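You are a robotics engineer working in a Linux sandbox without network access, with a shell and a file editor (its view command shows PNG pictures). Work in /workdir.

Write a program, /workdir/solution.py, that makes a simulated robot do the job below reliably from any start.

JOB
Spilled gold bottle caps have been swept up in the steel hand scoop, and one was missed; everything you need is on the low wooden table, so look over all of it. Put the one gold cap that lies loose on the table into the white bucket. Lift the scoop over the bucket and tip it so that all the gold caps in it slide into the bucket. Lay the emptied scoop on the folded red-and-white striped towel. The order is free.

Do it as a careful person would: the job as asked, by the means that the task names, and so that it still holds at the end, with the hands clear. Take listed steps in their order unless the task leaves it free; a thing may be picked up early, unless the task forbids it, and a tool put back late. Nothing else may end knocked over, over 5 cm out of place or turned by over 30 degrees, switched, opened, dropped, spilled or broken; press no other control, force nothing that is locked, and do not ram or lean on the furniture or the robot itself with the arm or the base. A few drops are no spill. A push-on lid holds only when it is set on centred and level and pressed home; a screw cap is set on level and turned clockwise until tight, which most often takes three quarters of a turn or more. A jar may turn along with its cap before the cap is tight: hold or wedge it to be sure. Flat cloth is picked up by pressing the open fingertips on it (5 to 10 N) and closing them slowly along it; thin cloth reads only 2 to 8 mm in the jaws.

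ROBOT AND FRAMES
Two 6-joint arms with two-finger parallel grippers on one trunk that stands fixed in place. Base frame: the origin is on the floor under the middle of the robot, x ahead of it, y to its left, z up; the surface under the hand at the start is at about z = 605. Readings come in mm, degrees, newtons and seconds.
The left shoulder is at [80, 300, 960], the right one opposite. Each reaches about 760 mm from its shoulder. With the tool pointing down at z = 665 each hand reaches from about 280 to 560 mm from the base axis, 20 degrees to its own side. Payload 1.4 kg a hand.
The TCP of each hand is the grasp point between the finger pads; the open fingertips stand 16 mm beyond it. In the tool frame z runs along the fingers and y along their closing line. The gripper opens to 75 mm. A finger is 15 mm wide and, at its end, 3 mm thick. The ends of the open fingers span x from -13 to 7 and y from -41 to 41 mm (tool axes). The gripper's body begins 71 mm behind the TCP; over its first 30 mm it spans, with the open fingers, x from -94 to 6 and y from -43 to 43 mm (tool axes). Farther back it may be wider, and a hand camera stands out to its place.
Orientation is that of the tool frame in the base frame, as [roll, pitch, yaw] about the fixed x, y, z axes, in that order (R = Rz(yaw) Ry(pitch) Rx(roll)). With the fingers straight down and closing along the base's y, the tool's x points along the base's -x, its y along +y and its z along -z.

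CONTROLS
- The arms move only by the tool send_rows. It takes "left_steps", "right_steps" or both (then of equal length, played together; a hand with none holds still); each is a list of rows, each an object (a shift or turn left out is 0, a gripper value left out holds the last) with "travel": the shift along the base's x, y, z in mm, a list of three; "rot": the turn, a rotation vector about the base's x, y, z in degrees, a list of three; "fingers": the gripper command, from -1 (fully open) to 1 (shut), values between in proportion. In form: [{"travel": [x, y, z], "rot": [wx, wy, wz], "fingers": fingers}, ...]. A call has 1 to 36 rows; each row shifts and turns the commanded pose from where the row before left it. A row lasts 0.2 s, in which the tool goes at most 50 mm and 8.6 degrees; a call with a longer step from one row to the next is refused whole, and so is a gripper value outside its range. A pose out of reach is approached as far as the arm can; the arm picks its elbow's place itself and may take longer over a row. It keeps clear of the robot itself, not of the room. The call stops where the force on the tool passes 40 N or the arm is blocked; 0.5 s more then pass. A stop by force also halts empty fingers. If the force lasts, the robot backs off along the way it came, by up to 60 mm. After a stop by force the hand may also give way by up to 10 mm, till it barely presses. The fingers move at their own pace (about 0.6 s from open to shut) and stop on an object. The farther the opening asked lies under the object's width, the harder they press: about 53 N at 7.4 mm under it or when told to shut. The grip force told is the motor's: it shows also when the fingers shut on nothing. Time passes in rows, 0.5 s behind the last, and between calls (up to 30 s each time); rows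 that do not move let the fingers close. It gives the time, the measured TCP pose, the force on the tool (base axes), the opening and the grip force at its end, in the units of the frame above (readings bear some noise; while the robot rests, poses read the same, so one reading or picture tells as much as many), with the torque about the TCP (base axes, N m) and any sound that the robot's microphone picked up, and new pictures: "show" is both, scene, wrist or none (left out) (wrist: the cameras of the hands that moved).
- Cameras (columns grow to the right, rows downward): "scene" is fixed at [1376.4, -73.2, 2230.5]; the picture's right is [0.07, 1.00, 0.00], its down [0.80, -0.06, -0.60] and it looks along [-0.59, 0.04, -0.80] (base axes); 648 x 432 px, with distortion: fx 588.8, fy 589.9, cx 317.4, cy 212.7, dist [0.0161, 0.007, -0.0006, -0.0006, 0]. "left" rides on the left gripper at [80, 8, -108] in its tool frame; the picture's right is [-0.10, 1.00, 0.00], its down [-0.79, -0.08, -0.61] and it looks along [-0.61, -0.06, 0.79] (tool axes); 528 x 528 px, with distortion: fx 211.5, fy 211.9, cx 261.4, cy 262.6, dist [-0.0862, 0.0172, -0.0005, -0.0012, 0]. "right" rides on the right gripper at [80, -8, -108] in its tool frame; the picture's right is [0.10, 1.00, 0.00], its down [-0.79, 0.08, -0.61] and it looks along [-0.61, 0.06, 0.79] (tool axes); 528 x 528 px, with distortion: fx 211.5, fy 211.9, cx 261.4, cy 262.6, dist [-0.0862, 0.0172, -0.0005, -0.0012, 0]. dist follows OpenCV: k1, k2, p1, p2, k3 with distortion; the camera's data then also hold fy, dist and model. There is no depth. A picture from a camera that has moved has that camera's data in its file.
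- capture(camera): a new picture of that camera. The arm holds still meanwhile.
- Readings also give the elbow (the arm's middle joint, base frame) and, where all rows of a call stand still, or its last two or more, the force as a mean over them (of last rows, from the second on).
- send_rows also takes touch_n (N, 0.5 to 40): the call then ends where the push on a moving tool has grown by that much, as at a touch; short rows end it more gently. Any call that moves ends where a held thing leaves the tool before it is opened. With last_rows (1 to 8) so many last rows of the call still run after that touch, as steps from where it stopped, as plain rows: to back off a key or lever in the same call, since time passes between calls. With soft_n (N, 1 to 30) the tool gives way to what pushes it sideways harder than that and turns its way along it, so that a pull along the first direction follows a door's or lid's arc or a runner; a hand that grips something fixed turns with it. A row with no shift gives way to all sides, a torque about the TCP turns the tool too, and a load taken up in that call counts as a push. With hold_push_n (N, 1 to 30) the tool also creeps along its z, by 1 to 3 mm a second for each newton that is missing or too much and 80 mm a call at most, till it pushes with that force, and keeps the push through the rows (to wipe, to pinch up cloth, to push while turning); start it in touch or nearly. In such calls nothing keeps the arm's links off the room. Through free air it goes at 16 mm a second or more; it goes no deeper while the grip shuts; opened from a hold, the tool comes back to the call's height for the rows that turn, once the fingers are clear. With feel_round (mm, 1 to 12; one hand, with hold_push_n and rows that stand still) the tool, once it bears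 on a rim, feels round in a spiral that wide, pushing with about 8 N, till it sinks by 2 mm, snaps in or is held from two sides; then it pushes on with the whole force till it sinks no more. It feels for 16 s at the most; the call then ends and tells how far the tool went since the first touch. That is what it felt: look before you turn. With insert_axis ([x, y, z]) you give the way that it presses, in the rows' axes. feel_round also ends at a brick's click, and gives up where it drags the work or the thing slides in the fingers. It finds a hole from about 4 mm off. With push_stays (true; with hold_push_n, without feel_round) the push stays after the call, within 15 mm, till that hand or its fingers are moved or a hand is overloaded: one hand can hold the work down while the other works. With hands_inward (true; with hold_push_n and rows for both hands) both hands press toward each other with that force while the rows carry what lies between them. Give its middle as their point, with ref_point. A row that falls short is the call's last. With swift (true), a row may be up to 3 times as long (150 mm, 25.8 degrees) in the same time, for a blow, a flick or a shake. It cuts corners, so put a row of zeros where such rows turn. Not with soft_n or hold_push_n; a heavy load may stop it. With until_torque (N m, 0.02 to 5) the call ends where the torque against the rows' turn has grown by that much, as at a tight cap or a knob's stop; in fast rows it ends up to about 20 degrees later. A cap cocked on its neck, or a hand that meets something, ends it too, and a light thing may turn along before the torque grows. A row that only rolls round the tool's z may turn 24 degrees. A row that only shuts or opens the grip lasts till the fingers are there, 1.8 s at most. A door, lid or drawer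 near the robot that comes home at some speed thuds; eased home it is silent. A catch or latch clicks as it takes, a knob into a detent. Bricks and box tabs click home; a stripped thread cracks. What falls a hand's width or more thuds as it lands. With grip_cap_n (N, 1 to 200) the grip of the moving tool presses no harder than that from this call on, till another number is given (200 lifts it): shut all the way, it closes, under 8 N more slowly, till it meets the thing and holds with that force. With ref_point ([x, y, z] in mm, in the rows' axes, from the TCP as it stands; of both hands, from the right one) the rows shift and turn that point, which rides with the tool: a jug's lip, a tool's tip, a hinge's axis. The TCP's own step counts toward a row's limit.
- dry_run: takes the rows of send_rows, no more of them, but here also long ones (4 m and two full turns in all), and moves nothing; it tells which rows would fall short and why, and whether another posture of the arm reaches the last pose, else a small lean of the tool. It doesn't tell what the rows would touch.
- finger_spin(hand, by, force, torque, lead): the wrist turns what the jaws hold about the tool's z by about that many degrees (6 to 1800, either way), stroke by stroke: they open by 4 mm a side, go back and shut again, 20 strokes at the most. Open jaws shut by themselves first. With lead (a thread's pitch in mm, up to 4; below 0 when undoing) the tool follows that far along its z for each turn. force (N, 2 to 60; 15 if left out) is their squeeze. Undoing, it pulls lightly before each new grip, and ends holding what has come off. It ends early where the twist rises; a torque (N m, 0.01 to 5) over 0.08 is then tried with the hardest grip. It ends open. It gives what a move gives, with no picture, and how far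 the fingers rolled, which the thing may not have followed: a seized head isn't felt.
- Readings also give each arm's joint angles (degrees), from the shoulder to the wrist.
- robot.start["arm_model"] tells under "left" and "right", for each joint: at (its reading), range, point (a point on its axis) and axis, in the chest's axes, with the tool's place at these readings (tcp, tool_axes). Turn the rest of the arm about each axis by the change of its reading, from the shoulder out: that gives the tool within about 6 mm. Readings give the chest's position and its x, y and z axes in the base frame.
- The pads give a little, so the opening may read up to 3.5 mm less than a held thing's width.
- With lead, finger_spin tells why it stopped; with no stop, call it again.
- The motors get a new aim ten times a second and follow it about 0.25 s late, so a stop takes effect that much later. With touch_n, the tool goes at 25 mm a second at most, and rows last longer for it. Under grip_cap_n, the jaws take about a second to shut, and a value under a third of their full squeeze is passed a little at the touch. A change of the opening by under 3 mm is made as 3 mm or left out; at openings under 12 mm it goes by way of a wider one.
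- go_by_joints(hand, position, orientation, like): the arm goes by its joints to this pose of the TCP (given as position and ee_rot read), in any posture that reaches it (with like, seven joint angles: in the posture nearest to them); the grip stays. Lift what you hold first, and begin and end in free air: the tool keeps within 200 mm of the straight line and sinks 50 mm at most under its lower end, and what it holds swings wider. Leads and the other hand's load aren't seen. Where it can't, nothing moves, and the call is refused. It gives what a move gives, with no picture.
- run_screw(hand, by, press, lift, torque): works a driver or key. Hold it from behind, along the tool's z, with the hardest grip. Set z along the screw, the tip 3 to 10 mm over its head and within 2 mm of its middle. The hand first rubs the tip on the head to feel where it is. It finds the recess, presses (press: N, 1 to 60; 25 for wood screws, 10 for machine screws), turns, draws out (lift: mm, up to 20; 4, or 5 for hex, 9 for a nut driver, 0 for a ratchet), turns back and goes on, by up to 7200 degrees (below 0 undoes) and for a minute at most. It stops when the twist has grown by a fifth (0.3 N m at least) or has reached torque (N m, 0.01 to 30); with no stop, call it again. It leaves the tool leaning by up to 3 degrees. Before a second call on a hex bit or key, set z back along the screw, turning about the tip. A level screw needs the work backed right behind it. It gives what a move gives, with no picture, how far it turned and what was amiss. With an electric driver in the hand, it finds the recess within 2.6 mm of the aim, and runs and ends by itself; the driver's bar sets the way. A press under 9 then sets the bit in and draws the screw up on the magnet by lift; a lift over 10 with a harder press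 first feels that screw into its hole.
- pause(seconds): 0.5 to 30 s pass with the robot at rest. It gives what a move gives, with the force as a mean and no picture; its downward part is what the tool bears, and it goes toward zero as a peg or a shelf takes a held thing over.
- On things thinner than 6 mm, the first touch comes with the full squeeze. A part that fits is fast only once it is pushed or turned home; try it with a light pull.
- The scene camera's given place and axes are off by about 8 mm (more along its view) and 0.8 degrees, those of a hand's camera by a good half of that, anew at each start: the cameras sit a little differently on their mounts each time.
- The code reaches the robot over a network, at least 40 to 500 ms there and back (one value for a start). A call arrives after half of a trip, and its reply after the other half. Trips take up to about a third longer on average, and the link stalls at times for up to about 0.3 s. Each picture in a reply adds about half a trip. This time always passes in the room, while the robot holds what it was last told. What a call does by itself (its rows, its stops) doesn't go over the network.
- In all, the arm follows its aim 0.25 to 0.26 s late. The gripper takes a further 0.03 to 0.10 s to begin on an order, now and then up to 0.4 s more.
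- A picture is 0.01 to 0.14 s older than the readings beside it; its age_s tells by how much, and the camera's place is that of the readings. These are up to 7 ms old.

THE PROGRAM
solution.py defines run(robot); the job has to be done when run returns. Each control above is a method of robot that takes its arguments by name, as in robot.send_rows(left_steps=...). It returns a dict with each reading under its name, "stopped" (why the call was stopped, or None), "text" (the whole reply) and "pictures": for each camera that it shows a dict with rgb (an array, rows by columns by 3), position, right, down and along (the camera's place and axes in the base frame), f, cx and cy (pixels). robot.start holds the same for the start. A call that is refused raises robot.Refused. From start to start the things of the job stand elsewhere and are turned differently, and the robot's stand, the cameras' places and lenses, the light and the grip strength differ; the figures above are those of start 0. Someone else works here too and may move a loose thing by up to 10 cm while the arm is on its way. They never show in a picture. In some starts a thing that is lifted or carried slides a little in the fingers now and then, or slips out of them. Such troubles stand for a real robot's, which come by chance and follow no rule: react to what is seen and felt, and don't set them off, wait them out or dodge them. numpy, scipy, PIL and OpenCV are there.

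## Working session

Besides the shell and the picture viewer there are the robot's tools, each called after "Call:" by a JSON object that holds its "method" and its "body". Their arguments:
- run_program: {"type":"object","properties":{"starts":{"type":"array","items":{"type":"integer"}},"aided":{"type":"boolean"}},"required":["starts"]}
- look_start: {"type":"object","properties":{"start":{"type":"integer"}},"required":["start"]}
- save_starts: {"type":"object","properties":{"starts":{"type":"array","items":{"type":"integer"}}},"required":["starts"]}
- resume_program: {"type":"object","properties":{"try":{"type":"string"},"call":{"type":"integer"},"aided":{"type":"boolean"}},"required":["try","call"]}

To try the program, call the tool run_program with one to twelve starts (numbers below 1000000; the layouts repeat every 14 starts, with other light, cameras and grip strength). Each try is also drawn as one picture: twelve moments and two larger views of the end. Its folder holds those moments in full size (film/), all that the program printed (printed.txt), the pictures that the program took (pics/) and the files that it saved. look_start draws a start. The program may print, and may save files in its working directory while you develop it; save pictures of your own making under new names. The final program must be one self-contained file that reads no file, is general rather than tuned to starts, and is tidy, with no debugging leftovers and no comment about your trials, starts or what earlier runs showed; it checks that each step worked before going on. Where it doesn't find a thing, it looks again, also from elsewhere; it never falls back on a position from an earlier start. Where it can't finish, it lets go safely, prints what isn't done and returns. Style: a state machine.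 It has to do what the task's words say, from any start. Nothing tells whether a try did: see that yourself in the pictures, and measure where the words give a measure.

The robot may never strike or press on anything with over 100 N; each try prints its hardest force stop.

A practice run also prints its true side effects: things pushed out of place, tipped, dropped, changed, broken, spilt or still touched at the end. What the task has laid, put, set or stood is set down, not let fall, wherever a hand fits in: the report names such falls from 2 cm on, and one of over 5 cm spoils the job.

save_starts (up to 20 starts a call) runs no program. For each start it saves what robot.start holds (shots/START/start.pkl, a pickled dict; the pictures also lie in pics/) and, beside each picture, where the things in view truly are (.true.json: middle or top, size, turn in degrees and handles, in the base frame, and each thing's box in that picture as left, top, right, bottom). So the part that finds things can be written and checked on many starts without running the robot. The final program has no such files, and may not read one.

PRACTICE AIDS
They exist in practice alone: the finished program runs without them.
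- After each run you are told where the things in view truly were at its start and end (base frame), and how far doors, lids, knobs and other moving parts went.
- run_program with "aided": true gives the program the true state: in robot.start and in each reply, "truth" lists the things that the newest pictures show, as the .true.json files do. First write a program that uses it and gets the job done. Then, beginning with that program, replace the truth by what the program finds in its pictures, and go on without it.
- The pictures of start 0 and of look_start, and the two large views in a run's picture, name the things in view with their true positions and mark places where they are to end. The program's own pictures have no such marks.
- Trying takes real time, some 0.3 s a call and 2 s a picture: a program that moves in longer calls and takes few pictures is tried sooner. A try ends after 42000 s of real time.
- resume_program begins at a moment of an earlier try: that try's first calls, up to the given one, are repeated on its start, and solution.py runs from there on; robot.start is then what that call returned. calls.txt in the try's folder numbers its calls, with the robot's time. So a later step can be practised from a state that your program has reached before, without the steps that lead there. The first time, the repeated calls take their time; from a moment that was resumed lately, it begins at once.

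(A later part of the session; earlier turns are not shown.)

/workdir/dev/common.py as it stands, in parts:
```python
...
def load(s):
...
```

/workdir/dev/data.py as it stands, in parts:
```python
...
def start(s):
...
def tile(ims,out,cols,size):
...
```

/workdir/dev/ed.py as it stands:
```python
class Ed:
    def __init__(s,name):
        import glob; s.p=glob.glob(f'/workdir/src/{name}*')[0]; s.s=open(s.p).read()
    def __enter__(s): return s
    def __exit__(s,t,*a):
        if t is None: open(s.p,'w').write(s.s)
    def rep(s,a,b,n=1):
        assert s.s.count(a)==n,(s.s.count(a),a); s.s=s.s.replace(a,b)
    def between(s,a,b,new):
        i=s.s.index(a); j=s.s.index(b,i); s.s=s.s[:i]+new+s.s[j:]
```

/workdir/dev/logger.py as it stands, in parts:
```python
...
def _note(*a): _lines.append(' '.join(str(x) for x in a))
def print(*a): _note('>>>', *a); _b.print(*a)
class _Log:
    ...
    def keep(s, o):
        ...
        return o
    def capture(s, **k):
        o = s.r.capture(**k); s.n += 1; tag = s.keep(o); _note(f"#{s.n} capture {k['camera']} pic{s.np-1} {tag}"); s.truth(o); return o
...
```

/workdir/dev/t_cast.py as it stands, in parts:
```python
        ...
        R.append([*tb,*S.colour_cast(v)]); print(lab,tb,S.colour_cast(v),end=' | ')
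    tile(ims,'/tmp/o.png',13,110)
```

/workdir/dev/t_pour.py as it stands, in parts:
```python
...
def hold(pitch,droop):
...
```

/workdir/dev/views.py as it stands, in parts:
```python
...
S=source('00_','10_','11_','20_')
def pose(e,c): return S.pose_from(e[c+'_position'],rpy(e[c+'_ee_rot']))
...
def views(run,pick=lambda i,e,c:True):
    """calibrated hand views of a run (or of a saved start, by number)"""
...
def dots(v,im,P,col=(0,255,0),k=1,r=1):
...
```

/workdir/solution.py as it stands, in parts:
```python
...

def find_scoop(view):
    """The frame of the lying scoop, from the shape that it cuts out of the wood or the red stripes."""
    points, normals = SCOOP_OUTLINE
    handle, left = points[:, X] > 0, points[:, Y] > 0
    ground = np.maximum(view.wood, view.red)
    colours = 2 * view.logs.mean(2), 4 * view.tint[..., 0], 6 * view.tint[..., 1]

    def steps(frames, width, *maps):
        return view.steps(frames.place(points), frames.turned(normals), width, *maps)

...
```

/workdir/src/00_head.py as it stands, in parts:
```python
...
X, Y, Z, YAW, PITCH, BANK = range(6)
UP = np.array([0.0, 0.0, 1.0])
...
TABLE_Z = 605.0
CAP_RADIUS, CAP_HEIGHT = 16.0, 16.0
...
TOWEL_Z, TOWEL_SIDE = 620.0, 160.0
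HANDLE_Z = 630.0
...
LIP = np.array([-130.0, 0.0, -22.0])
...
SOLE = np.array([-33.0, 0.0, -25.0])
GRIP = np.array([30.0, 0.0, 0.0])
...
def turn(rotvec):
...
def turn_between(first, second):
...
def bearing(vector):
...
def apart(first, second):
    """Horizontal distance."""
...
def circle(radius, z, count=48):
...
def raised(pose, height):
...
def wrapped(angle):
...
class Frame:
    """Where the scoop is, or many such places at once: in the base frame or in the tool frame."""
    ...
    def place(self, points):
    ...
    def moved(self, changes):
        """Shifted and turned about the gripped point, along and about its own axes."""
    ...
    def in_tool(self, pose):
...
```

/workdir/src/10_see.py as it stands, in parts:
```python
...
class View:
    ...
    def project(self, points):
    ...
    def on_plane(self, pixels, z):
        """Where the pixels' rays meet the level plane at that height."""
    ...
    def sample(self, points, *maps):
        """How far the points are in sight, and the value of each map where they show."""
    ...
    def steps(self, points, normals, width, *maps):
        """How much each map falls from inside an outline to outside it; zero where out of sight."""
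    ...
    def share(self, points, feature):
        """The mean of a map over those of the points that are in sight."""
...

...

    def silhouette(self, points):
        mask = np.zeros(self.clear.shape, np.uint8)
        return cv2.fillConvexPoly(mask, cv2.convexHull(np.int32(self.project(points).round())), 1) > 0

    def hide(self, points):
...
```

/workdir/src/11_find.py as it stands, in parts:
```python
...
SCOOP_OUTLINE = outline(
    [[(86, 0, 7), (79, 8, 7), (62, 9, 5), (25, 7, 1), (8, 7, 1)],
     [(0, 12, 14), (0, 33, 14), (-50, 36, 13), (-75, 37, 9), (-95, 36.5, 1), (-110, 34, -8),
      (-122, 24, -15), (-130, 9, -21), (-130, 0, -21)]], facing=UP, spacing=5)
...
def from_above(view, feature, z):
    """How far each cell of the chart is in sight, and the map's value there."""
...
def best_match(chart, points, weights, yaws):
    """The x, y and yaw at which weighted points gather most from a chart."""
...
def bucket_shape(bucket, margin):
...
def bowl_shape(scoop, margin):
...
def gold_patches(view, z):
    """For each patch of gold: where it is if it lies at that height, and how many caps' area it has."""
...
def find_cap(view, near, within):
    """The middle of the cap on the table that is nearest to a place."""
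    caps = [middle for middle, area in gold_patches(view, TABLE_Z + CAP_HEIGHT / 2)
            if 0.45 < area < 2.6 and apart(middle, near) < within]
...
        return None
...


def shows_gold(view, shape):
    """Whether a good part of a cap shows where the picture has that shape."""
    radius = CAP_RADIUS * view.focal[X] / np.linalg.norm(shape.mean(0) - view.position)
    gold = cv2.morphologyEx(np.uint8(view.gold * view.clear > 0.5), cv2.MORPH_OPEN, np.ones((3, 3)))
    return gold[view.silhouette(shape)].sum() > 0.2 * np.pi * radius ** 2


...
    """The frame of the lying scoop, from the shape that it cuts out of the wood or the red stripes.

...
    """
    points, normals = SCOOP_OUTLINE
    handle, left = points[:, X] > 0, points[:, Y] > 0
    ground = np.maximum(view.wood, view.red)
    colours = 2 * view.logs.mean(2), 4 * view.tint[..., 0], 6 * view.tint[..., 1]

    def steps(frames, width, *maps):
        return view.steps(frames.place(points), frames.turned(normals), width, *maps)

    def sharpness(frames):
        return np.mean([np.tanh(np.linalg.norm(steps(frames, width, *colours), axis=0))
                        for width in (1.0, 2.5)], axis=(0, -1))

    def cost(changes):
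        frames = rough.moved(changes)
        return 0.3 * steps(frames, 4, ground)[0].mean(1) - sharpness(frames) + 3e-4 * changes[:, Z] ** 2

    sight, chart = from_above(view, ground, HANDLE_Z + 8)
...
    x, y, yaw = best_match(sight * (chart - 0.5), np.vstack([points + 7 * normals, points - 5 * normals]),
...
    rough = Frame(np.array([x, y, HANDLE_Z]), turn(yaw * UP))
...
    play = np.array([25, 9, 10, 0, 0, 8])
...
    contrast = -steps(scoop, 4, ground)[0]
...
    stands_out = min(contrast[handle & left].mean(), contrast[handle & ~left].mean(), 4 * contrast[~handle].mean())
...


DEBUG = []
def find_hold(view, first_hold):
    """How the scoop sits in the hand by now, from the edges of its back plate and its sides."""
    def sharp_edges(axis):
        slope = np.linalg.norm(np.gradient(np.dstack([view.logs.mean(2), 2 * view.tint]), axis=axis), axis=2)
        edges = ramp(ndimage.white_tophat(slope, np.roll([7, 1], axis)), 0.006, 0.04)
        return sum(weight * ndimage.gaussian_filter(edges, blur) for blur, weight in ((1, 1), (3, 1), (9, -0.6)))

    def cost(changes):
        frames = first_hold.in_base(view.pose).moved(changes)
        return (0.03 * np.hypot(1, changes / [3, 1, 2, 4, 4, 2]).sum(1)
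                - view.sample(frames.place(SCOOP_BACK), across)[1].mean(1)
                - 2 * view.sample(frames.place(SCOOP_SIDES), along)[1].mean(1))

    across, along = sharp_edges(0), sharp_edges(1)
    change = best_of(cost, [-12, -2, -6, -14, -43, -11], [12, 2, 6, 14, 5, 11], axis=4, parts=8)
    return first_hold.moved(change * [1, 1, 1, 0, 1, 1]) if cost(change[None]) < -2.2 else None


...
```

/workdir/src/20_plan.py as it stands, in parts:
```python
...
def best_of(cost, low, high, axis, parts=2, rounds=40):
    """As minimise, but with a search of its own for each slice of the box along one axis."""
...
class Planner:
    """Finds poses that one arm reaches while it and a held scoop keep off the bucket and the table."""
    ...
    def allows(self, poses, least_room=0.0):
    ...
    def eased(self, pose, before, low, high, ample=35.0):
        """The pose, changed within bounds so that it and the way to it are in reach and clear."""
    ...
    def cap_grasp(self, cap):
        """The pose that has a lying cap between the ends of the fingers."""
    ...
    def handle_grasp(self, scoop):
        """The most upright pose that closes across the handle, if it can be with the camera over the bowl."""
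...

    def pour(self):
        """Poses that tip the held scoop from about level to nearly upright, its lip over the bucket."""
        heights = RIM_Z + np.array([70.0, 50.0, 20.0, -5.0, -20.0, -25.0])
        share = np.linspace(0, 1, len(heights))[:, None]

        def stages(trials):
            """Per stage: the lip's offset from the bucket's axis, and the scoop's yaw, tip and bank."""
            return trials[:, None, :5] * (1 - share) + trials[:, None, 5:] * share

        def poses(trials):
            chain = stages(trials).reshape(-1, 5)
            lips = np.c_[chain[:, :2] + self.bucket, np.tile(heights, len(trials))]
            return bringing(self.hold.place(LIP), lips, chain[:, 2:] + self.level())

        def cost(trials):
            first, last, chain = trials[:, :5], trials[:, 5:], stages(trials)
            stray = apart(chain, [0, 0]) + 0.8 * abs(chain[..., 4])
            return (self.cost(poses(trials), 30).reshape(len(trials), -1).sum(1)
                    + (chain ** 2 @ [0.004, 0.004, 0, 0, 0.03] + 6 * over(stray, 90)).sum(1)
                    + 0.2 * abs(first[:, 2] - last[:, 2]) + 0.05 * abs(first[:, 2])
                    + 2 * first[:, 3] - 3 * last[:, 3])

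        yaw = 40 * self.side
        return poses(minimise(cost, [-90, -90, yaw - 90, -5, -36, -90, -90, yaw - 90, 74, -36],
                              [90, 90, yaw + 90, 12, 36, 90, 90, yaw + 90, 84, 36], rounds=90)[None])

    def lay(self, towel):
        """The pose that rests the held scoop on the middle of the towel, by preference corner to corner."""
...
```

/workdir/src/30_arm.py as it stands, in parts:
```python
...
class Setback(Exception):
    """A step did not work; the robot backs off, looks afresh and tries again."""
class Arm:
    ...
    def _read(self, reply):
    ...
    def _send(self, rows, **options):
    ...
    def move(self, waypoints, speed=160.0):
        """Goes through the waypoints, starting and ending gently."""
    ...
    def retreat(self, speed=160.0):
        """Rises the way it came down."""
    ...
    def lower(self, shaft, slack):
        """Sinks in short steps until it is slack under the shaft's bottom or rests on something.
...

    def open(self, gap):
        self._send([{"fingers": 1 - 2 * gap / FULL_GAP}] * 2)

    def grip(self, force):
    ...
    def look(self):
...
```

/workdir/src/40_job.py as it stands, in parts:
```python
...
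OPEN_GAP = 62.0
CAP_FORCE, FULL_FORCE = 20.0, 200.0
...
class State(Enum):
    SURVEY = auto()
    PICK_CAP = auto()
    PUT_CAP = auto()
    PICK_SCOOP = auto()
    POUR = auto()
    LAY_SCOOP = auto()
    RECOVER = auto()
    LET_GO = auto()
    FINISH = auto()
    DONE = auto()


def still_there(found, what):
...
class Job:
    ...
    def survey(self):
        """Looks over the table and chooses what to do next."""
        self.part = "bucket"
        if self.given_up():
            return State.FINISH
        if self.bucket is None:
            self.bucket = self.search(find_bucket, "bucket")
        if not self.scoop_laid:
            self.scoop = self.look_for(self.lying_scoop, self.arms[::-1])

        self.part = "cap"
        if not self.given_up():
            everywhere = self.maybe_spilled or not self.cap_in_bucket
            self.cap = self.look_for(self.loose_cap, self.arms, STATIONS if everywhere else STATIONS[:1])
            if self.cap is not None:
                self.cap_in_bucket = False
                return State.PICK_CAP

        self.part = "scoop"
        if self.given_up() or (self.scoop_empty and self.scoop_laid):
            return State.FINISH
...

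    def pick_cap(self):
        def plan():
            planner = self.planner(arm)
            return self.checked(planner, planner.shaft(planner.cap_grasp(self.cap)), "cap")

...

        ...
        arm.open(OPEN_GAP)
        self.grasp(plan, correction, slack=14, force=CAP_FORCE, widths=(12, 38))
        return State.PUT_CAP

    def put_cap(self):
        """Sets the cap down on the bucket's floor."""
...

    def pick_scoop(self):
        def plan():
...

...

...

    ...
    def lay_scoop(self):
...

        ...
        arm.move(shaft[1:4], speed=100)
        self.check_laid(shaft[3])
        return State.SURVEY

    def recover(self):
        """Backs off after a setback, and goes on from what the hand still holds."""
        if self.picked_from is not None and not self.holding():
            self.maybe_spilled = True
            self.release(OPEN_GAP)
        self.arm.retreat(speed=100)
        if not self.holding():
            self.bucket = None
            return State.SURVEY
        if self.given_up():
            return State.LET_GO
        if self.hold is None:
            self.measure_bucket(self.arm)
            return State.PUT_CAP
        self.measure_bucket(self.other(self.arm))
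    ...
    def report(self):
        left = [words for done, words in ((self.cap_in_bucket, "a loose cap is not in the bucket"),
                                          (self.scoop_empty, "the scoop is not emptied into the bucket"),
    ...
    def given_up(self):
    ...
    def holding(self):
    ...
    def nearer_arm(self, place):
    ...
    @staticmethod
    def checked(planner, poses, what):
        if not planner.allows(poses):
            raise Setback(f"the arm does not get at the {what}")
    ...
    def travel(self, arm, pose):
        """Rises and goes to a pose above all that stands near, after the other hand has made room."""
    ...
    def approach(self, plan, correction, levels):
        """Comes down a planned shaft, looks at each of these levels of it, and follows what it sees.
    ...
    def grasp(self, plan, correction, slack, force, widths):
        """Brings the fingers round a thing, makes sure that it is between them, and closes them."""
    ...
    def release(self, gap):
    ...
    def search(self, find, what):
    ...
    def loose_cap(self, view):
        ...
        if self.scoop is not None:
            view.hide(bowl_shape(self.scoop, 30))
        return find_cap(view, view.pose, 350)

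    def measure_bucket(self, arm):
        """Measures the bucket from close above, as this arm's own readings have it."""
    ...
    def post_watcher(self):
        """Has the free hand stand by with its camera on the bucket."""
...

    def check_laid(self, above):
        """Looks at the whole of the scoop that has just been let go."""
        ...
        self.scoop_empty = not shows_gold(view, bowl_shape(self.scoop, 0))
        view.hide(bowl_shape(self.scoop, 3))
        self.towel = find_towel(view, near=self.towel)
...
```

```bash
cd /workdir && python3 - <<'EOF'
import sys; sys.path.insert(0,'dev')
from ed import Ed
with Ed('00') as e:
    e.rep('SOLE = np','HOLLOW = np.array([-58.0, 0.0, -8.0])\nSOLE = np')
with Ed('10') as e:
    e.rep('''    def silhouette(self''','''    def ground_z(self, points):
        """The height of what shows round a thing, at these points: the towel's or the table's."""
        on_towel = self.share(points, self.red) > 0.1 and self.share(points, self.wood) < 0.45
        return TOWEL_Z if on_towel else TABLE_Z

    def silhouette(self''')
with Ed('11') as e:
    e.between('''    caps = [middle for middle, area''',"def shows_gold",'''    caps = [middle for middle, area in gold_patches(view, TABLE_Z + CAP_HEIGHT / 2)
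            if 0.45 < area < 2.6 and apart(middle, near) < within]
    if not caps:
        return None
    cap = min(caps, key=lambda each: apart(each, near))
    return view.on_plane(view.project(cap), view.ground_z(cap + circle(2 * CAP_RADIUS, 0)) + CAP_HEIGHT / 2)


''')
    e.rep('''def find_scoop(view):
    """The frame of the lying scoop, from the shape that it cuts out of the wood or the red stripes."""''','''def find_scoop(view, near=None):
    """The frame of the lying scoop, from the shape that it cuts out of the wood or the red stripes.

    Near a given frame, a part of its outline is enough.
    """''')
    e.between("    sight, chart = from_above(view, ground","def find_hold",'''    sight, chart = from_above(view, ground, HANDLE_Z + 8)
    yaws = np.arange(-180, 180, 6) if near is None else bearing(near.axes[:, X]) + np.arange(-18, 19, 6)
    x, y, yaw = best_match(sight * (chart - 0.5), np.vstack([points + 7 * normals, points - 5 * normals]),
                           np.r_[1 + handle, -1 - handle], yaws)
    rough = Frame(np.array([x, y, HANDLE_Z]), turn(yaw * UP))
    lift = view.ground_z(rough.place((points + 10 * normals)[abs(points[:, X] + 20) < 50])) - TABLE_Z
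    rough.origin = view.on_plane(view.project(rough.origin), HANDLE_Z + lift)
    play = np.array([25, 9, 10, 0, 0, 8])
    scoop = rough.moved(best_of(cost, -play, play, axis=X, parts=4, rounds=20))
    contrast = -steps(scoop, 4, ground)[0]
    in_sight = view.sample(scoop.place(points))[0].mean()
    stands_out = min(contrast[handle & left].mean(), contrast[handle & ~left].mean(), 4 * contrast[~handle].mean())
    DEBUG[:] = scoop, sharpness(scoop), in_sight, stands_out, contrast.mean(), lift
    return scoop if sharpness(scoop) > 0.33 and stands_out > (0.1 if lift else 0.45) else None


DEBUG = []
''')
EOF
cat > dev/t_scoop_stats.py <<'EOF'
import sys; sys.path.insert(0,'/workdir/dev')
from views import *
from multiprocessing import Pool
def one(run):
    o=[]
    for v in views(run,lambda i,e,c: any(e['tag'].endswith(k) for k in('check_laid','pick_scoop>grasp','pick_scoop>grasp>approach','pick_cap>grasp>approach','survey>look_for','return_cap>approach')) and i<70):
        t=v.T['scoop']; A=S.turn(t['yaw']*S.UP); true=S.Frame(np.array(t['centre'])+A@[22,0,4],A); tag=v.e['tag']
        near=None if 'survey' in tag else true
        if near is None: v.hide(S.bucket_shape(v.T['bucket']['centre'][:2],20))
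        if 'pick_cap' in tag: near=S.Frame(v.pose[:3],S.turn(v.pose[3]*S.UP))
        r=S.find_scoop(v,near); s,*d=S.DEBUG
        good=S.apart(s.origin,true.origin)<45 and abs(S.turn_between(s.axes,A)[2])<12
        o.append((v.label,tag.split('>')[0]+('@towel' if t['centre'][2]>636 else ''),good,r is not None,*d))
    return o
if __name__=='__main__':
    runs=[d.split('/')[-1] for a in sys.argv[1:] for d in sorted(glob.glob('/workdir/runs/'+a))]
    with Pool(2) as p: R=sum(p.map(one,runs,1),[])
    pickle.dump(R,open('/tmp/scoopstats.pkl','wb'))
    for k in sorted({(r[1],r[2]) for r in R}):
        x=np.array([r[3:] for r in R if (r[1],r[2])==k],float); x[:,4]/=x[:,2]+1e-6; x=np.c_[x,x[:,1]/(x[:,2]+1e-6)]
        print(k[0],k[1],len(x),'found %.2f'%x[:,0].mean(),' '.join(f'{n}[{x[:,j].min():.2f},{np.median(x[:,j]):.2f},{x[:,j].max():.2f}]' for j,n in enumerate(['sharp','sight','stands','con/s','lift','sharp/s'],1)))
EOF
time OMP_NUM_THREADS=1 python3 dev/t_scoop_stats.py '010_*' '012_*'
```

```text
lay_scoop@towel True 13 found 1.00 sharp[0.60,0.65,0.69] sight[0.96,1.00,1.00] stands[0.41,0.60,0.80] con/s[0.49,0.56,0.62] lift[15.00,15.00,15.00] sharp/s[0.60,0.67,0.69]
pick_cap False 63 found 0.00 sharp[0.11,0.16,0.44] sight[0.29,0.62,1.00] stands[-0.57,0.00,0.37] con/s[0.09,0.27,0.69] lift[0.00,0.00,15.00] sharp/s[0.14,0.29,0.73]
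pick_scoop True 86 found 1.00 sharp[0.43,0.49,0.67] sight[0.61,0.72,1.00] stands[0.67,0.87,1.00] con/s[0.60,0.71,0.92] lift[0.00,0.00,0.00] sharp/s[0.61,0.68,0.77]
survey False 109 found 0.11 sharp[0.12,0.29,0.37] sight[0.38,0.72,1.00] stands[-0.53,0.12,0.61] con/s[0.12,0.43,0.61] lift[0.00,15.00,15.00] sharp/s[0.12,0.42,0.52]
survey True 147 found 0.94 sharp[0.32,0.45,0.63] sight[0.56,1.00,1.00] stands[0.01,0.84,1.00] con/s[0.29,0.64,0.92] lift[0.00,0.00,0.00] sharp/s[0.32,0.46,0.65]
survey@towel False 11 found 0.18 sharp[0.29,0.32,0.40] sight[1.00,1.00,1.00] stands[-0.04,0.16,0.57] con/s[0.25,0.31,0.41] lift[0.00,15.00,15.00] sharp/s[0.29,0.32,0.40]
survey@towel True 13 found 0.69 sharp[0.40,0.46,0.53] sight[1.00,1.00,1.00] stands[0.09,0.48,0.77] con/s[0.27,0.41,0.53] lift[0.00,0.00,15.00] sharp/s[0.40,0.46,0.53]
real	3m21.183s
user	6m28.693s
sys	0m1.912s
```

```bash
cd /workdir && python3 - <<'EOF'
import pickle
R=pickle.load(open('/tmp/scoopstats.pkl','rb'))
f=lambda r:'%s %s sh%.2f si%.2f st%.2f c%.2f l%.0f'%(r[0],r[1][:8],*r[4:])
print('FALSE'); print(' | '.join(f(r) for r in R if not r[2] and (r[3] or r[4]>.37 or (r[4]/r[5]>.5 and r[7]/r[5]>.35))))
print('WEAK TRUE'); print(' | '.join(f(r) for r in R if r[2] and (not r[3] or r[4]<.39)))
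EOF
```

```text
FALSE
010s31/5 survey sh0.33 si0.73 st0.55 c0.33 l15 | 010s33/33 survey@t sh0.36 si1.00 st0.13 c0.41 l15 | 010s36/7 pick_cap sh0.19 si0.34 st0.00 c0.24 l0 | 012s39/47 pick_cap sh0.44 si1.00 st-0.05 c0.24 l15 | 012s39/48 pick_cap sh0.32 si0.43 st0.22 c0.29 l15 | 012s39/58 pick_cap sh0.41 si0.99 st-0.06 c0.21 l15 | 012s39/59 pick_cap sh0.27 si0.49 st0.15 c0.30 l0 | 012s40/33 survey sh0.25 si0.49 st0.18 c0.26 l15 | 012s40/54 survey sh0.26 si0.49 st0.16 c0.26 l15 | 012s41/37 survey sh0.34 si1.00 st0.15 c0.39 l15 | 012s41/50 survey sh0.34 si1.00 st0.17 c0.40 l15 | 012s41/54 survey sh0.34 si1.00 st0.17 c0.40 l15 | 012s41/63 survey sh0.34 si1.00 st0.15 c0.39 l15 | 012s41/67 survey sh0.34 si1.00 st0.16 c0.39 l15 | 012s42/10 pick_cap sh0.24 si0.45 st0.37 c0.26 l0 | 012s42/43 survey@t sh0.40 si1.00 st0.57 c0.31 l15 | 012s43/5 survey sh0.37 si1.00 st0.39 c0.43 l15 | 012s43/17 survey sh0.37 si1.00 st0.29 c0.43 l15 | 012s44/5 survey sh0.28 si0.57 st0.36 c0.32 l15 | 012s44/29 survey sh0.29 si0.58 st0.36 c0.34 l15 | 012s45/5 survey sh0.34 si1.00 st0.55 c0.39 l15 | 012s45/17 survey sh0.33 si0.75 st0.61 c0.35 l15 | 012s47/30 survey sh0.37 si1.00 st-0.01 c0.31 l15 | 012s47/52 survey sh0.37 si1.00 st-0.01 c0.29 l15 | 012s47/63 survey sh0.37 si1.00 st-0.01 c0.30 l15 | 012s48/5 survey sh0.36 si1.00 st0.37 c0.42 l15 | 012s48/17 survey sh0.35 si1.00 st0.28 c0.41 l15
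WEAK TRUE
010s33/32 survey@t sh0.42 si1.00 st0.35 c0.29 l0 | 010s34/30 survey@t sh0.42 si1.00 st0.09 c0.27 l0 | 010s36/29 survey@t sh0.48 si1.00 st0.29 c0.35 l0 | 010s37/31 survey@t sh0.40 si1.00 st0.43 c0.33 l0 | 012s38/26 survey sh0.36 si1.00 st0.07 c0.41 l0 | 012s38/37 survey sh0.34 si1.00 st0.24 c0.44 l0 | 012s38/48 survey sh0.36 si1.00 st0.01 c0.39 l0 | 012s38/59 survey sh0.35 si1.00 st0.03 c0.43 l0 | 012s39/68 survey sh0.39 si0.74 st0.99 c0.59 l0 | 012s40/53 survey sh0.38 si0.67 st0.99 c0.60 l0 | 012s41/6 survey sh0.35 si0.56 st0.98 c0.48 l0 | 012s41/10 survey sh0.37 si0.61 st0.80 c0.45 l0 | 012s41/29 survey sh0.34 si0.56 st0.98 c0.48 l0 | 012s41/30 survey sh0.36 si1.00 st0.05 c0.29 l0 | 012s41/33 survey sh0.38 si0.64 st0.94 c0.47 l0 | 012s41/41 survey sh0.32 si1.00 st0.07 c0.36 l0 | 012s41/42 survey sh0.36 si0.56 st0.99 c0.49 l0 | 012s41/43 survey sh0.34 si1.00 st0.07 c0.39 l0 | 012s41/46 survey sh0.36 si0.62 st0.91 c0.47 l0 | 012s41/55 survey sh0.36 si0.56 st1.00 c0.50 l0 | 012s41/56 survey sh0.33 si1.00 st0.02 c0.42 l0 | 012s41/59 survey sh0.37 si0.62 st0.84 c0.45 l0 | 012s41/68 survey sh0.35 si0.56 st0.96 c0.48 l0 | 012s41/69 survey sh0.32 si1.00 st0.01 c0.41 l0
```

```bash
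cd /workdir && python3 - <<'EOF'
import sys; sys.path.insert(0,'dev')
from ed import Ed
with Ed('11') as e:
    e.between("    stands_out = min(","DEBUG = []",'''    outlined = in_sight > 0.5 and sharpness(scoop) > (0.38 if near is None else 0.48) * in_sight
    stands_out = min(contrast[left].mean(), contrast[~left].mean()) > 0.17 * in_sight
    plain = view.share(scoop.place((points - 14 * normals)[~handle]), view.red) < 0.05
    DEBUG[:] = scoop, sharpness(scoop), in_sight, min(contrast[left].mean(), contrast[~left].mean())/in_sight, view.share(scoop.place((points - 14 * normals)[~handle]), view.red)*in_sight, lift
    return scoop if outlined and stands_out and plain else None


''')
    e.rep('''the wood or the red stripes.

    Near a given frame, a part of its outline is enough.
    """''','''the wood or the red stripes.

    With near, it is seen from close by and is known to be turned about as that frame is.
    """''')
with Ed('40') as e:
    e.rep("    PICK_SCOOP = auto()","    RETURN_CAP = auto()\n    PICK_SCOOP = auto()")
    e.rep("                self.cap_in_bucket = False\n","")
    e.rep('''planner.shaft(planner.cap_grasp(self.cap)), "cap")''','''planner.shaft(planner.cap_grasp(self.cap)), "cap", least_room=-12)''')
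    e.rep('''widths=(12, 38))
        return State.PUT_CAP
''','''widths=(12, 38))
        spilled = self.cap_in_bucket and self.scoop is not None
        return State.RETURN_CAP if spilled and arm is self.nearer_arm(self.scoop.origin) else State.PUT_CAP
''')
    e.between("    def pick_scoop","    def pour",'''    def return_cap(self):
        """Sets a cap that has come out of the scoop back into it."""
        def plan():
            planner = Planner(arm.side, self.bucket, arm.gap + 10)
            return self.checked(planner, planner.shaft(planner.cap_grasp(self.scoop.place(HOLLOW))), "scoop")

        arm = self.arm
        arm.retreat()
        shaft = self.approach(plan, lambda view: self.follow_scoop(view, HOLLOW), levels=(7, 3))
        arm.move(shaft[2:0:-1], speed=100)
        arm.lower(shaft, slack=0)
        self.release(arm.gap + 10)
        self.scoop_empty = self.scoop_laid = False
        arm.move(shaft[1:4], speed=100)
        if not shows_gold(self.look_over_scoop(), bowl_shape(self.scoop, 0)):
            raise Setback("no cap shows in the scoop")
        return State.SURVEY

    def pick_scoop(self):
        """Takes the scoop by its handle.  Held the wrong way round, it is first laid on the towel."""
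        def plan():
            planner = self.planner(arm)
            return self.checked(planner, planner.shaft(planner.handle_grasp(self.scoop)), "scoop's handle")

        arm = self.arm = self.nearer_arm(self.scoop.origin)
        if self.towel is None:
            self.towel = self.search(self.whole_towel, "towel")
        self.post_watcher()
        self.measure_bucket(arm)
        arm.open(OPEN_GAP)
        self.scoop_laid = False
        self.grasp(plan, lambda view: self.follow_scoop(view, GRIP), slack=0, force=FULL_FORCE, widths=(11, 27))
        self.hold = self.first_hold = self.scoop.in_tool(arm.pose)
        self.hold.origin[Y] -= self.hold.place(GRIP)[Y]
        return State.LAY_SCOOP if self.scoop_empty or self.hold.place(LIP)[X] < 0 else State.POUR

''')
    e.rep('''        self.check_laid(shaft[3])
''','''        self.check_laid()
''')
    e.between('''        if self.picked_from is not None and not self.holding():''','''        if self.given_up():
            return State.LET_GO''','''        self.arm.retreat(speed=100)
        self.arm.rest()
        if not self.holding():
            if self.picked_from is not None:
                self.maybe_spilled |= self.hold is not None and not self.scoop_empty
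                self.release(OPEN_GAP)
            self.bucket = None
            return State.SURVEY
''')
    e.rep('''    def checked(planner, poses, what):
        if not planner.allows(poses):''','''    def checked(planner, poses, what, least_room=0.0):
        if not planner.allows(poses, least_room):''')
    e.rep('''(self.cap_in_bucket, "a loose''','''(self.cap_in_bucket and self.cap is None, "a loose''')
    e.rep('''            view.hide(bowl_shape(self.scoop, 30))
''','''            view.hide(np.vstack([bowl_shape(self.scoop, 25), self.scoop.place(3 * GRIP + circle(30, 0))]))
''')
    e.between("    def check_laid","        view.hide(bowl_shape(self.scoop, 3))",'''    def follow_scoop(self, view, point):
        """Notes where the scoop lies, and tells by how much that point of it and its yaw have changed."""
        last, self.scoop = self.scoop, still_there(find_scoop(view, near=self.scoop), "scoop")
        return np.r_[self.scoop.place(point) - last.place(point), turn_between(last.axes, self.scoop.axes)[Z], 0, 0]

    def look_over_scoop(self):
        """Looks at the whole of the scoop that lies under the hand."""
        arm, above = self.arm, self.arm.aim
        wish = np.r_[self.scoop.place(SOLE)[:2], above[Z], above[YAW], 0, above[BANK]]
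        play = np.array([30, 30, 0, 0, 8, 8])
        arm.move([self.planner(arm).eased(wish, above, wish - play, wish + play)])
        view = arm.look()
        arm.move([above])
        self.scoop = find_scoop(view, near=self.scoop) or self.scoop
        return view

    def check_laid(self):
        view = self.look_over_scoop()
        self.scoop_empty &= not shows_gold(view, bowl_shape(self.scoop, 0))
''')
with Ed('30') as e:
    e.rep('''    def open(self, gap):''','''    def rest(self):
        self._read(self.robot.pause(seconds=0.5))

    def open(self, gap):''')
EOF
python3 - <<'EOF'
s=open('/workdir/dev/logger.py').read()
s=s.replace("    def capture(s, **k):","""    def pause(s, **k):
        o = s.r.pause(**k); s.last = o; s.n += 1; _note(f"#{s.n} pause", s.keep(o)); return o
    def capture(s, **k):""")
open('/workdir/dev/logger.py','w').write(s)
EOF
time OMP_NUM_THREADS=1 python3 dev/t_scoop_stats.py '010_*' '012_*'; cat dev/build
```

```text
lay_scoop@towel True 13 found 1.00 sharp[0.60,0.65,0.69] sight[0.96,1.00,1.00] stands[0.35,0.50,0.61] con/s[0.00,0.00,0.01] lift[15.00,15.00,15.00] sharp/s[0.60,0.67,0.69]
pick_cap False 63 found 0.00 sharp[0.11,0.16,0.44] sight[0.29,0.62,1.00] stands[-0.10,0.01,0.60] con/s[0.00,0.00,0.39] lift[0.00,0.00,15.00] sharp/s[0.14,0.29,0.73]
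pick_scoop True 86 found 1.00 sharp[0.43,0.49,0.67] sight[0.61,0.72,1.00] stands[0.56,0.66,0.90] con/s[0.00,0.00,0.00] lift[0.00,0.00,0.00] sharp/s[0.61,0.68,0.77]
survey False 109 found 0.11 sharp[0.12,0.29,0.37] sight[0.38,0.72,1.00] stands[0.00,0.36,0.56] con/s[0.00,0.12,0.44] lift[0.00,15.00,15.00] sharp/s[0.12,0.42,0.52]
survey True 147 found 0.94 sharp[0.32,0.45,0.63] sight[0.56,1.00,1.00] stands[0.12,0.61,0.86] con/s[0.00,0.00,0.00] lift[0.00,0.00,0.00] sharp/s[0.32,0.46,0.65]
survey@towel False 11 found 0.00 sharp[0.29,0.32,0.40] sight[1.00,1.00,1.00] stands[0.07,0.20,0.34] con/s[0.09,0.14,0.29] lift[0.00,15.00,15.00] sharp/s[0.29,0.32,0.40]
survey@towel True 13 found 0.85 sharp[0.40,0.46,0.53] sight[1.00,1.00,1.00] stands[0.14,0.27,0.45] con/s[0.00,0.00,0.01] lift[0.00,0.00,15.00] sharp/s[0.40,0.46,0.53]
#!/bin/bash
cd /workdir; cat src/*.py "$@" > solution.py && python -c "import solution" && wc -l solution.py; rm -rf __pycache__
real	3m35.948s
user	6m53.350s
sys	0m1.921s
```

```bash
cd /workdir && python3 - <<'EOF'
import pickle,sys; sys.path.insert(0,'dev')
from views import *
R=pickle.load(open('/tmp/scoopstats.pkl','rb'))
f=lambda r:'%s sh%.2f si%.2f st%.2f r%.2f'%(r[0],*r[4:8])
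F=[r for r in R if not r[2] and r[3]]; W=[r for r in R if r[2] and not r[3] and 'towel' in r[1]]
print('FALSE',' | '.join(map(f,F))); print('MISSED',' | '.join(map(f,W)))
ims=[]
for r in F[::4]+W[:1]:
    run,i=r[0].split('/')
    for v in views(run.replace('s','_start'),lambda k,e,c:k==int(i)):
        v.hide(S.bucket_shape(v.T['bucket']['centre'][:2],20)); S.find_scoop(v); im=v.rgb.copy(); dots(v,im,S.DEBUG[0].place(S.SCOOP_OUTLINE[0])); ims.append((v.label,im))
tile(ims,'/tmp/o.png',4,370)
EOF
```

```text
FALSE 010s35/5 sh0.27 si0.62 st0.41 r0.02 | 010s35/12 sh0.27 si0.64 st0.38 r0.02 | 010s35/20 sh0.27 si0.64 st0.38 r0.02 | 010s35/30 sh0.27 si0.64 st0.39 r0.02 | 010s35/44 sh0.27 si0.66 st0.37 r0.02 | 010s35/58 sh0.27 si0.64 st0.39 r0.03 | 012s35/5 sh0.27 si0.62 st0.40 r0.02 | 012s35/20 sh0.26 si0.63 st0.40 r0.02 | 012s35/25 sh0.28 si0.64 st0.37 r0.02 | 012s35/30 sh0.27 si0.64 st0.37 r0.02 | 012s35/35 sh0.27 si0.63 st0.40 r0.02 | 012s35/40 sh0.27 si0.63 st0.41 r0.03
MISSED 010s34/30 sh0.42 si1.00 st0.14 r0.00 | 010s36/29 sh0.48 si1.00 st0.14 r0.00
```

View /tmp/o.png

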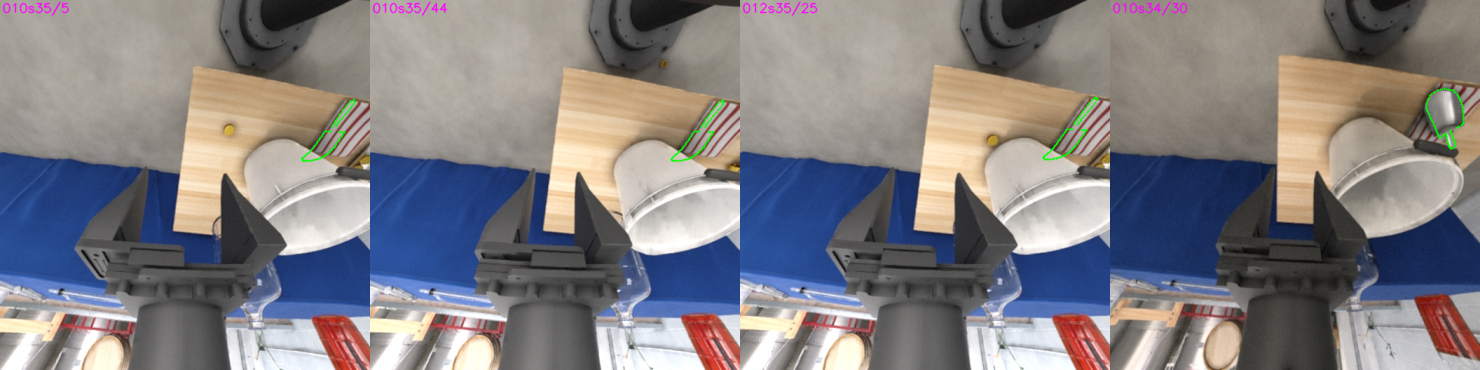

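```bash
cd /workdir && python3 - <<'EOF'
import sys; sys.path.insert(0,'dev')
from ed import Ed
with Ed('11') as e:
    e.rep("sharpness(scoop) > (0.38 if near is None else 0.48) * in_sight","sharpness(scoop) > 0.16 + 0.22 * in_sight")
    e.rep("> 0.17 * in_sight","> 0.12 * in_sight")
    e.between("    DEBUG[:]","    return scoop if outlined","")
    e.rep("DEBUG = []\n","")
    e.rep("With near, it is seen from close by and is known to be turned about as that frame is.","With near, it is taken to be turned about as that frame is.")
from data import *
caps=[min(start(s)[1]['caps'],key=lambda c:c[1])[:2] for s in range(14)]
open('dev/drills.py','w').write('''
_CAPS = np.array(%s)
def _once(name, act, after=False):
    f = getattr(Job, name)
    def g(job):
        setattr(Job, name, f); r = f(job) if after else None
        _note('>>> drill', name); act(job); return r or f(job)
    setattr(Job, name, g)
def _fumble(job):
    job.arm._send([{"fingers": 1.0}] * 3, grip_cap_n=1); job.arm.open(45); job.arm.grip(20); raise Setback("dropped")
def _drop(height, dx=0, dy=0, yaw=0, pitch=0):
    def act(job):
        a = job.arm; a.move([raised(a.aim, height), raised(a.aim, height) + [dx, dy, 0, yaw, pitch, 0]], 100); _fumble(job)
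    return act
def _drop_over_towel(level):
    def act(job):
        a = job.arm; a.retreat(100); p = job.planner(a); s = p.shaft(p.lay(job.towel)); job.travel(a, s[-1]); a.way_out = s; a.move(s[level:][::-1]); _fumble(job)
    return act
def _turn_scoop(job):
    a = job.arm; p = a.aim.copy(); q = p + [-60, 40, 3, 92, -p[4], 0]; a.move([raised(p, 50), raised(q, 50), q], 100); job.release(50); a.way_out = [raised(q, 150), raised(q, 305) - [30,0,0,0,0,0]]
    f = Planner.handle_grasp
    def g(s, scoop):
        if job.scoop is not None and apart(job.scoop.origin, job.towel) < 80: return f(s, scoop)
        return f(s, scoop.moved(np.array([0, 0, 0, 0, 0, 180.])))
    Planner.handle_grasp = g; raise Setback("turned")
def _cap_near(d):
    def act(job):
        a = job.arm; v = a.pose[:2] - job.bucket; t = np.r_[job.bucket + d * v / np.linalg.norm(v), 614]
        p = job.planner(a); s = p.shaft(p.cap_grasp(t)); job.travel(a, s[-1]); a.move(s[::-1], 100); a.way_out = s; job.release(42); raise Setback("moved cap")
    return act
def _drag_bucket(shift):
    def act(job):
        a = job.arm; u = np.array(shift) / np.linalg.norm(shift); p = np.r_[job.bucket + 85 * u, 935, bearing(u) + 90, 0, 0]
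        p[YAW] = wrapped(2 * p[YAW]) / 2; pl = np.array([0, 0, 0, 10, 35, 25]); p = job.planner(a).eased(p + [*shift, 0, 0, 0, 0], p, p + [*shift, 0, 0, 0, 0] - pl, p + [*shift, 0, 0, 0, 0] + pl) - [*shift, 0, 0, 0, 0]
        a.grip(10); job.travel(a, p); q = raised(p, -85); r = q + [*(shift + 38 * u), 0, 0, 0, 0]; a.move([q, r, r - [*(15 * u), 0, 0, 0, 0], raised(r, 90) - [*(25 * u), 0, 0, 0, 0]], 60); a.open(62); raise Setback("moved bucket")
    return act
def _prelude(log):
    c = min((t['centre'] for t in log.start['truth'] if t['name'] == 'spare screw cap'), key=lambda c: c[1])
    d = _DRILLS.get(int(apart(_CAPS, c).argmin()))
    if d: _once(*d)
_DRILLS = {0: ('pour', _drop(120)), 1: ('pour', _drop(280)), 2: ('pour', _drop_over_towel(5)), 3: ('lay_scoop', _drop_over_towel(9)),
           4: ('put_cap', _cap_near(135)), 5: ('pour', _turn_scoop), 6: ('put_cap', _drop(280)), 7: ('pour', _drop(60, pitch=40)),
           8: ('pour', _drop(200, yaw=40)), 9: ('put_cap', _drag_bucket([30, -55]), True), 13: ('put_cap', _cap_near(145))}
''' % caps)
EOF
dev/build dev/logger.py dev/drills.py
```

```text
1343 solution.py
```

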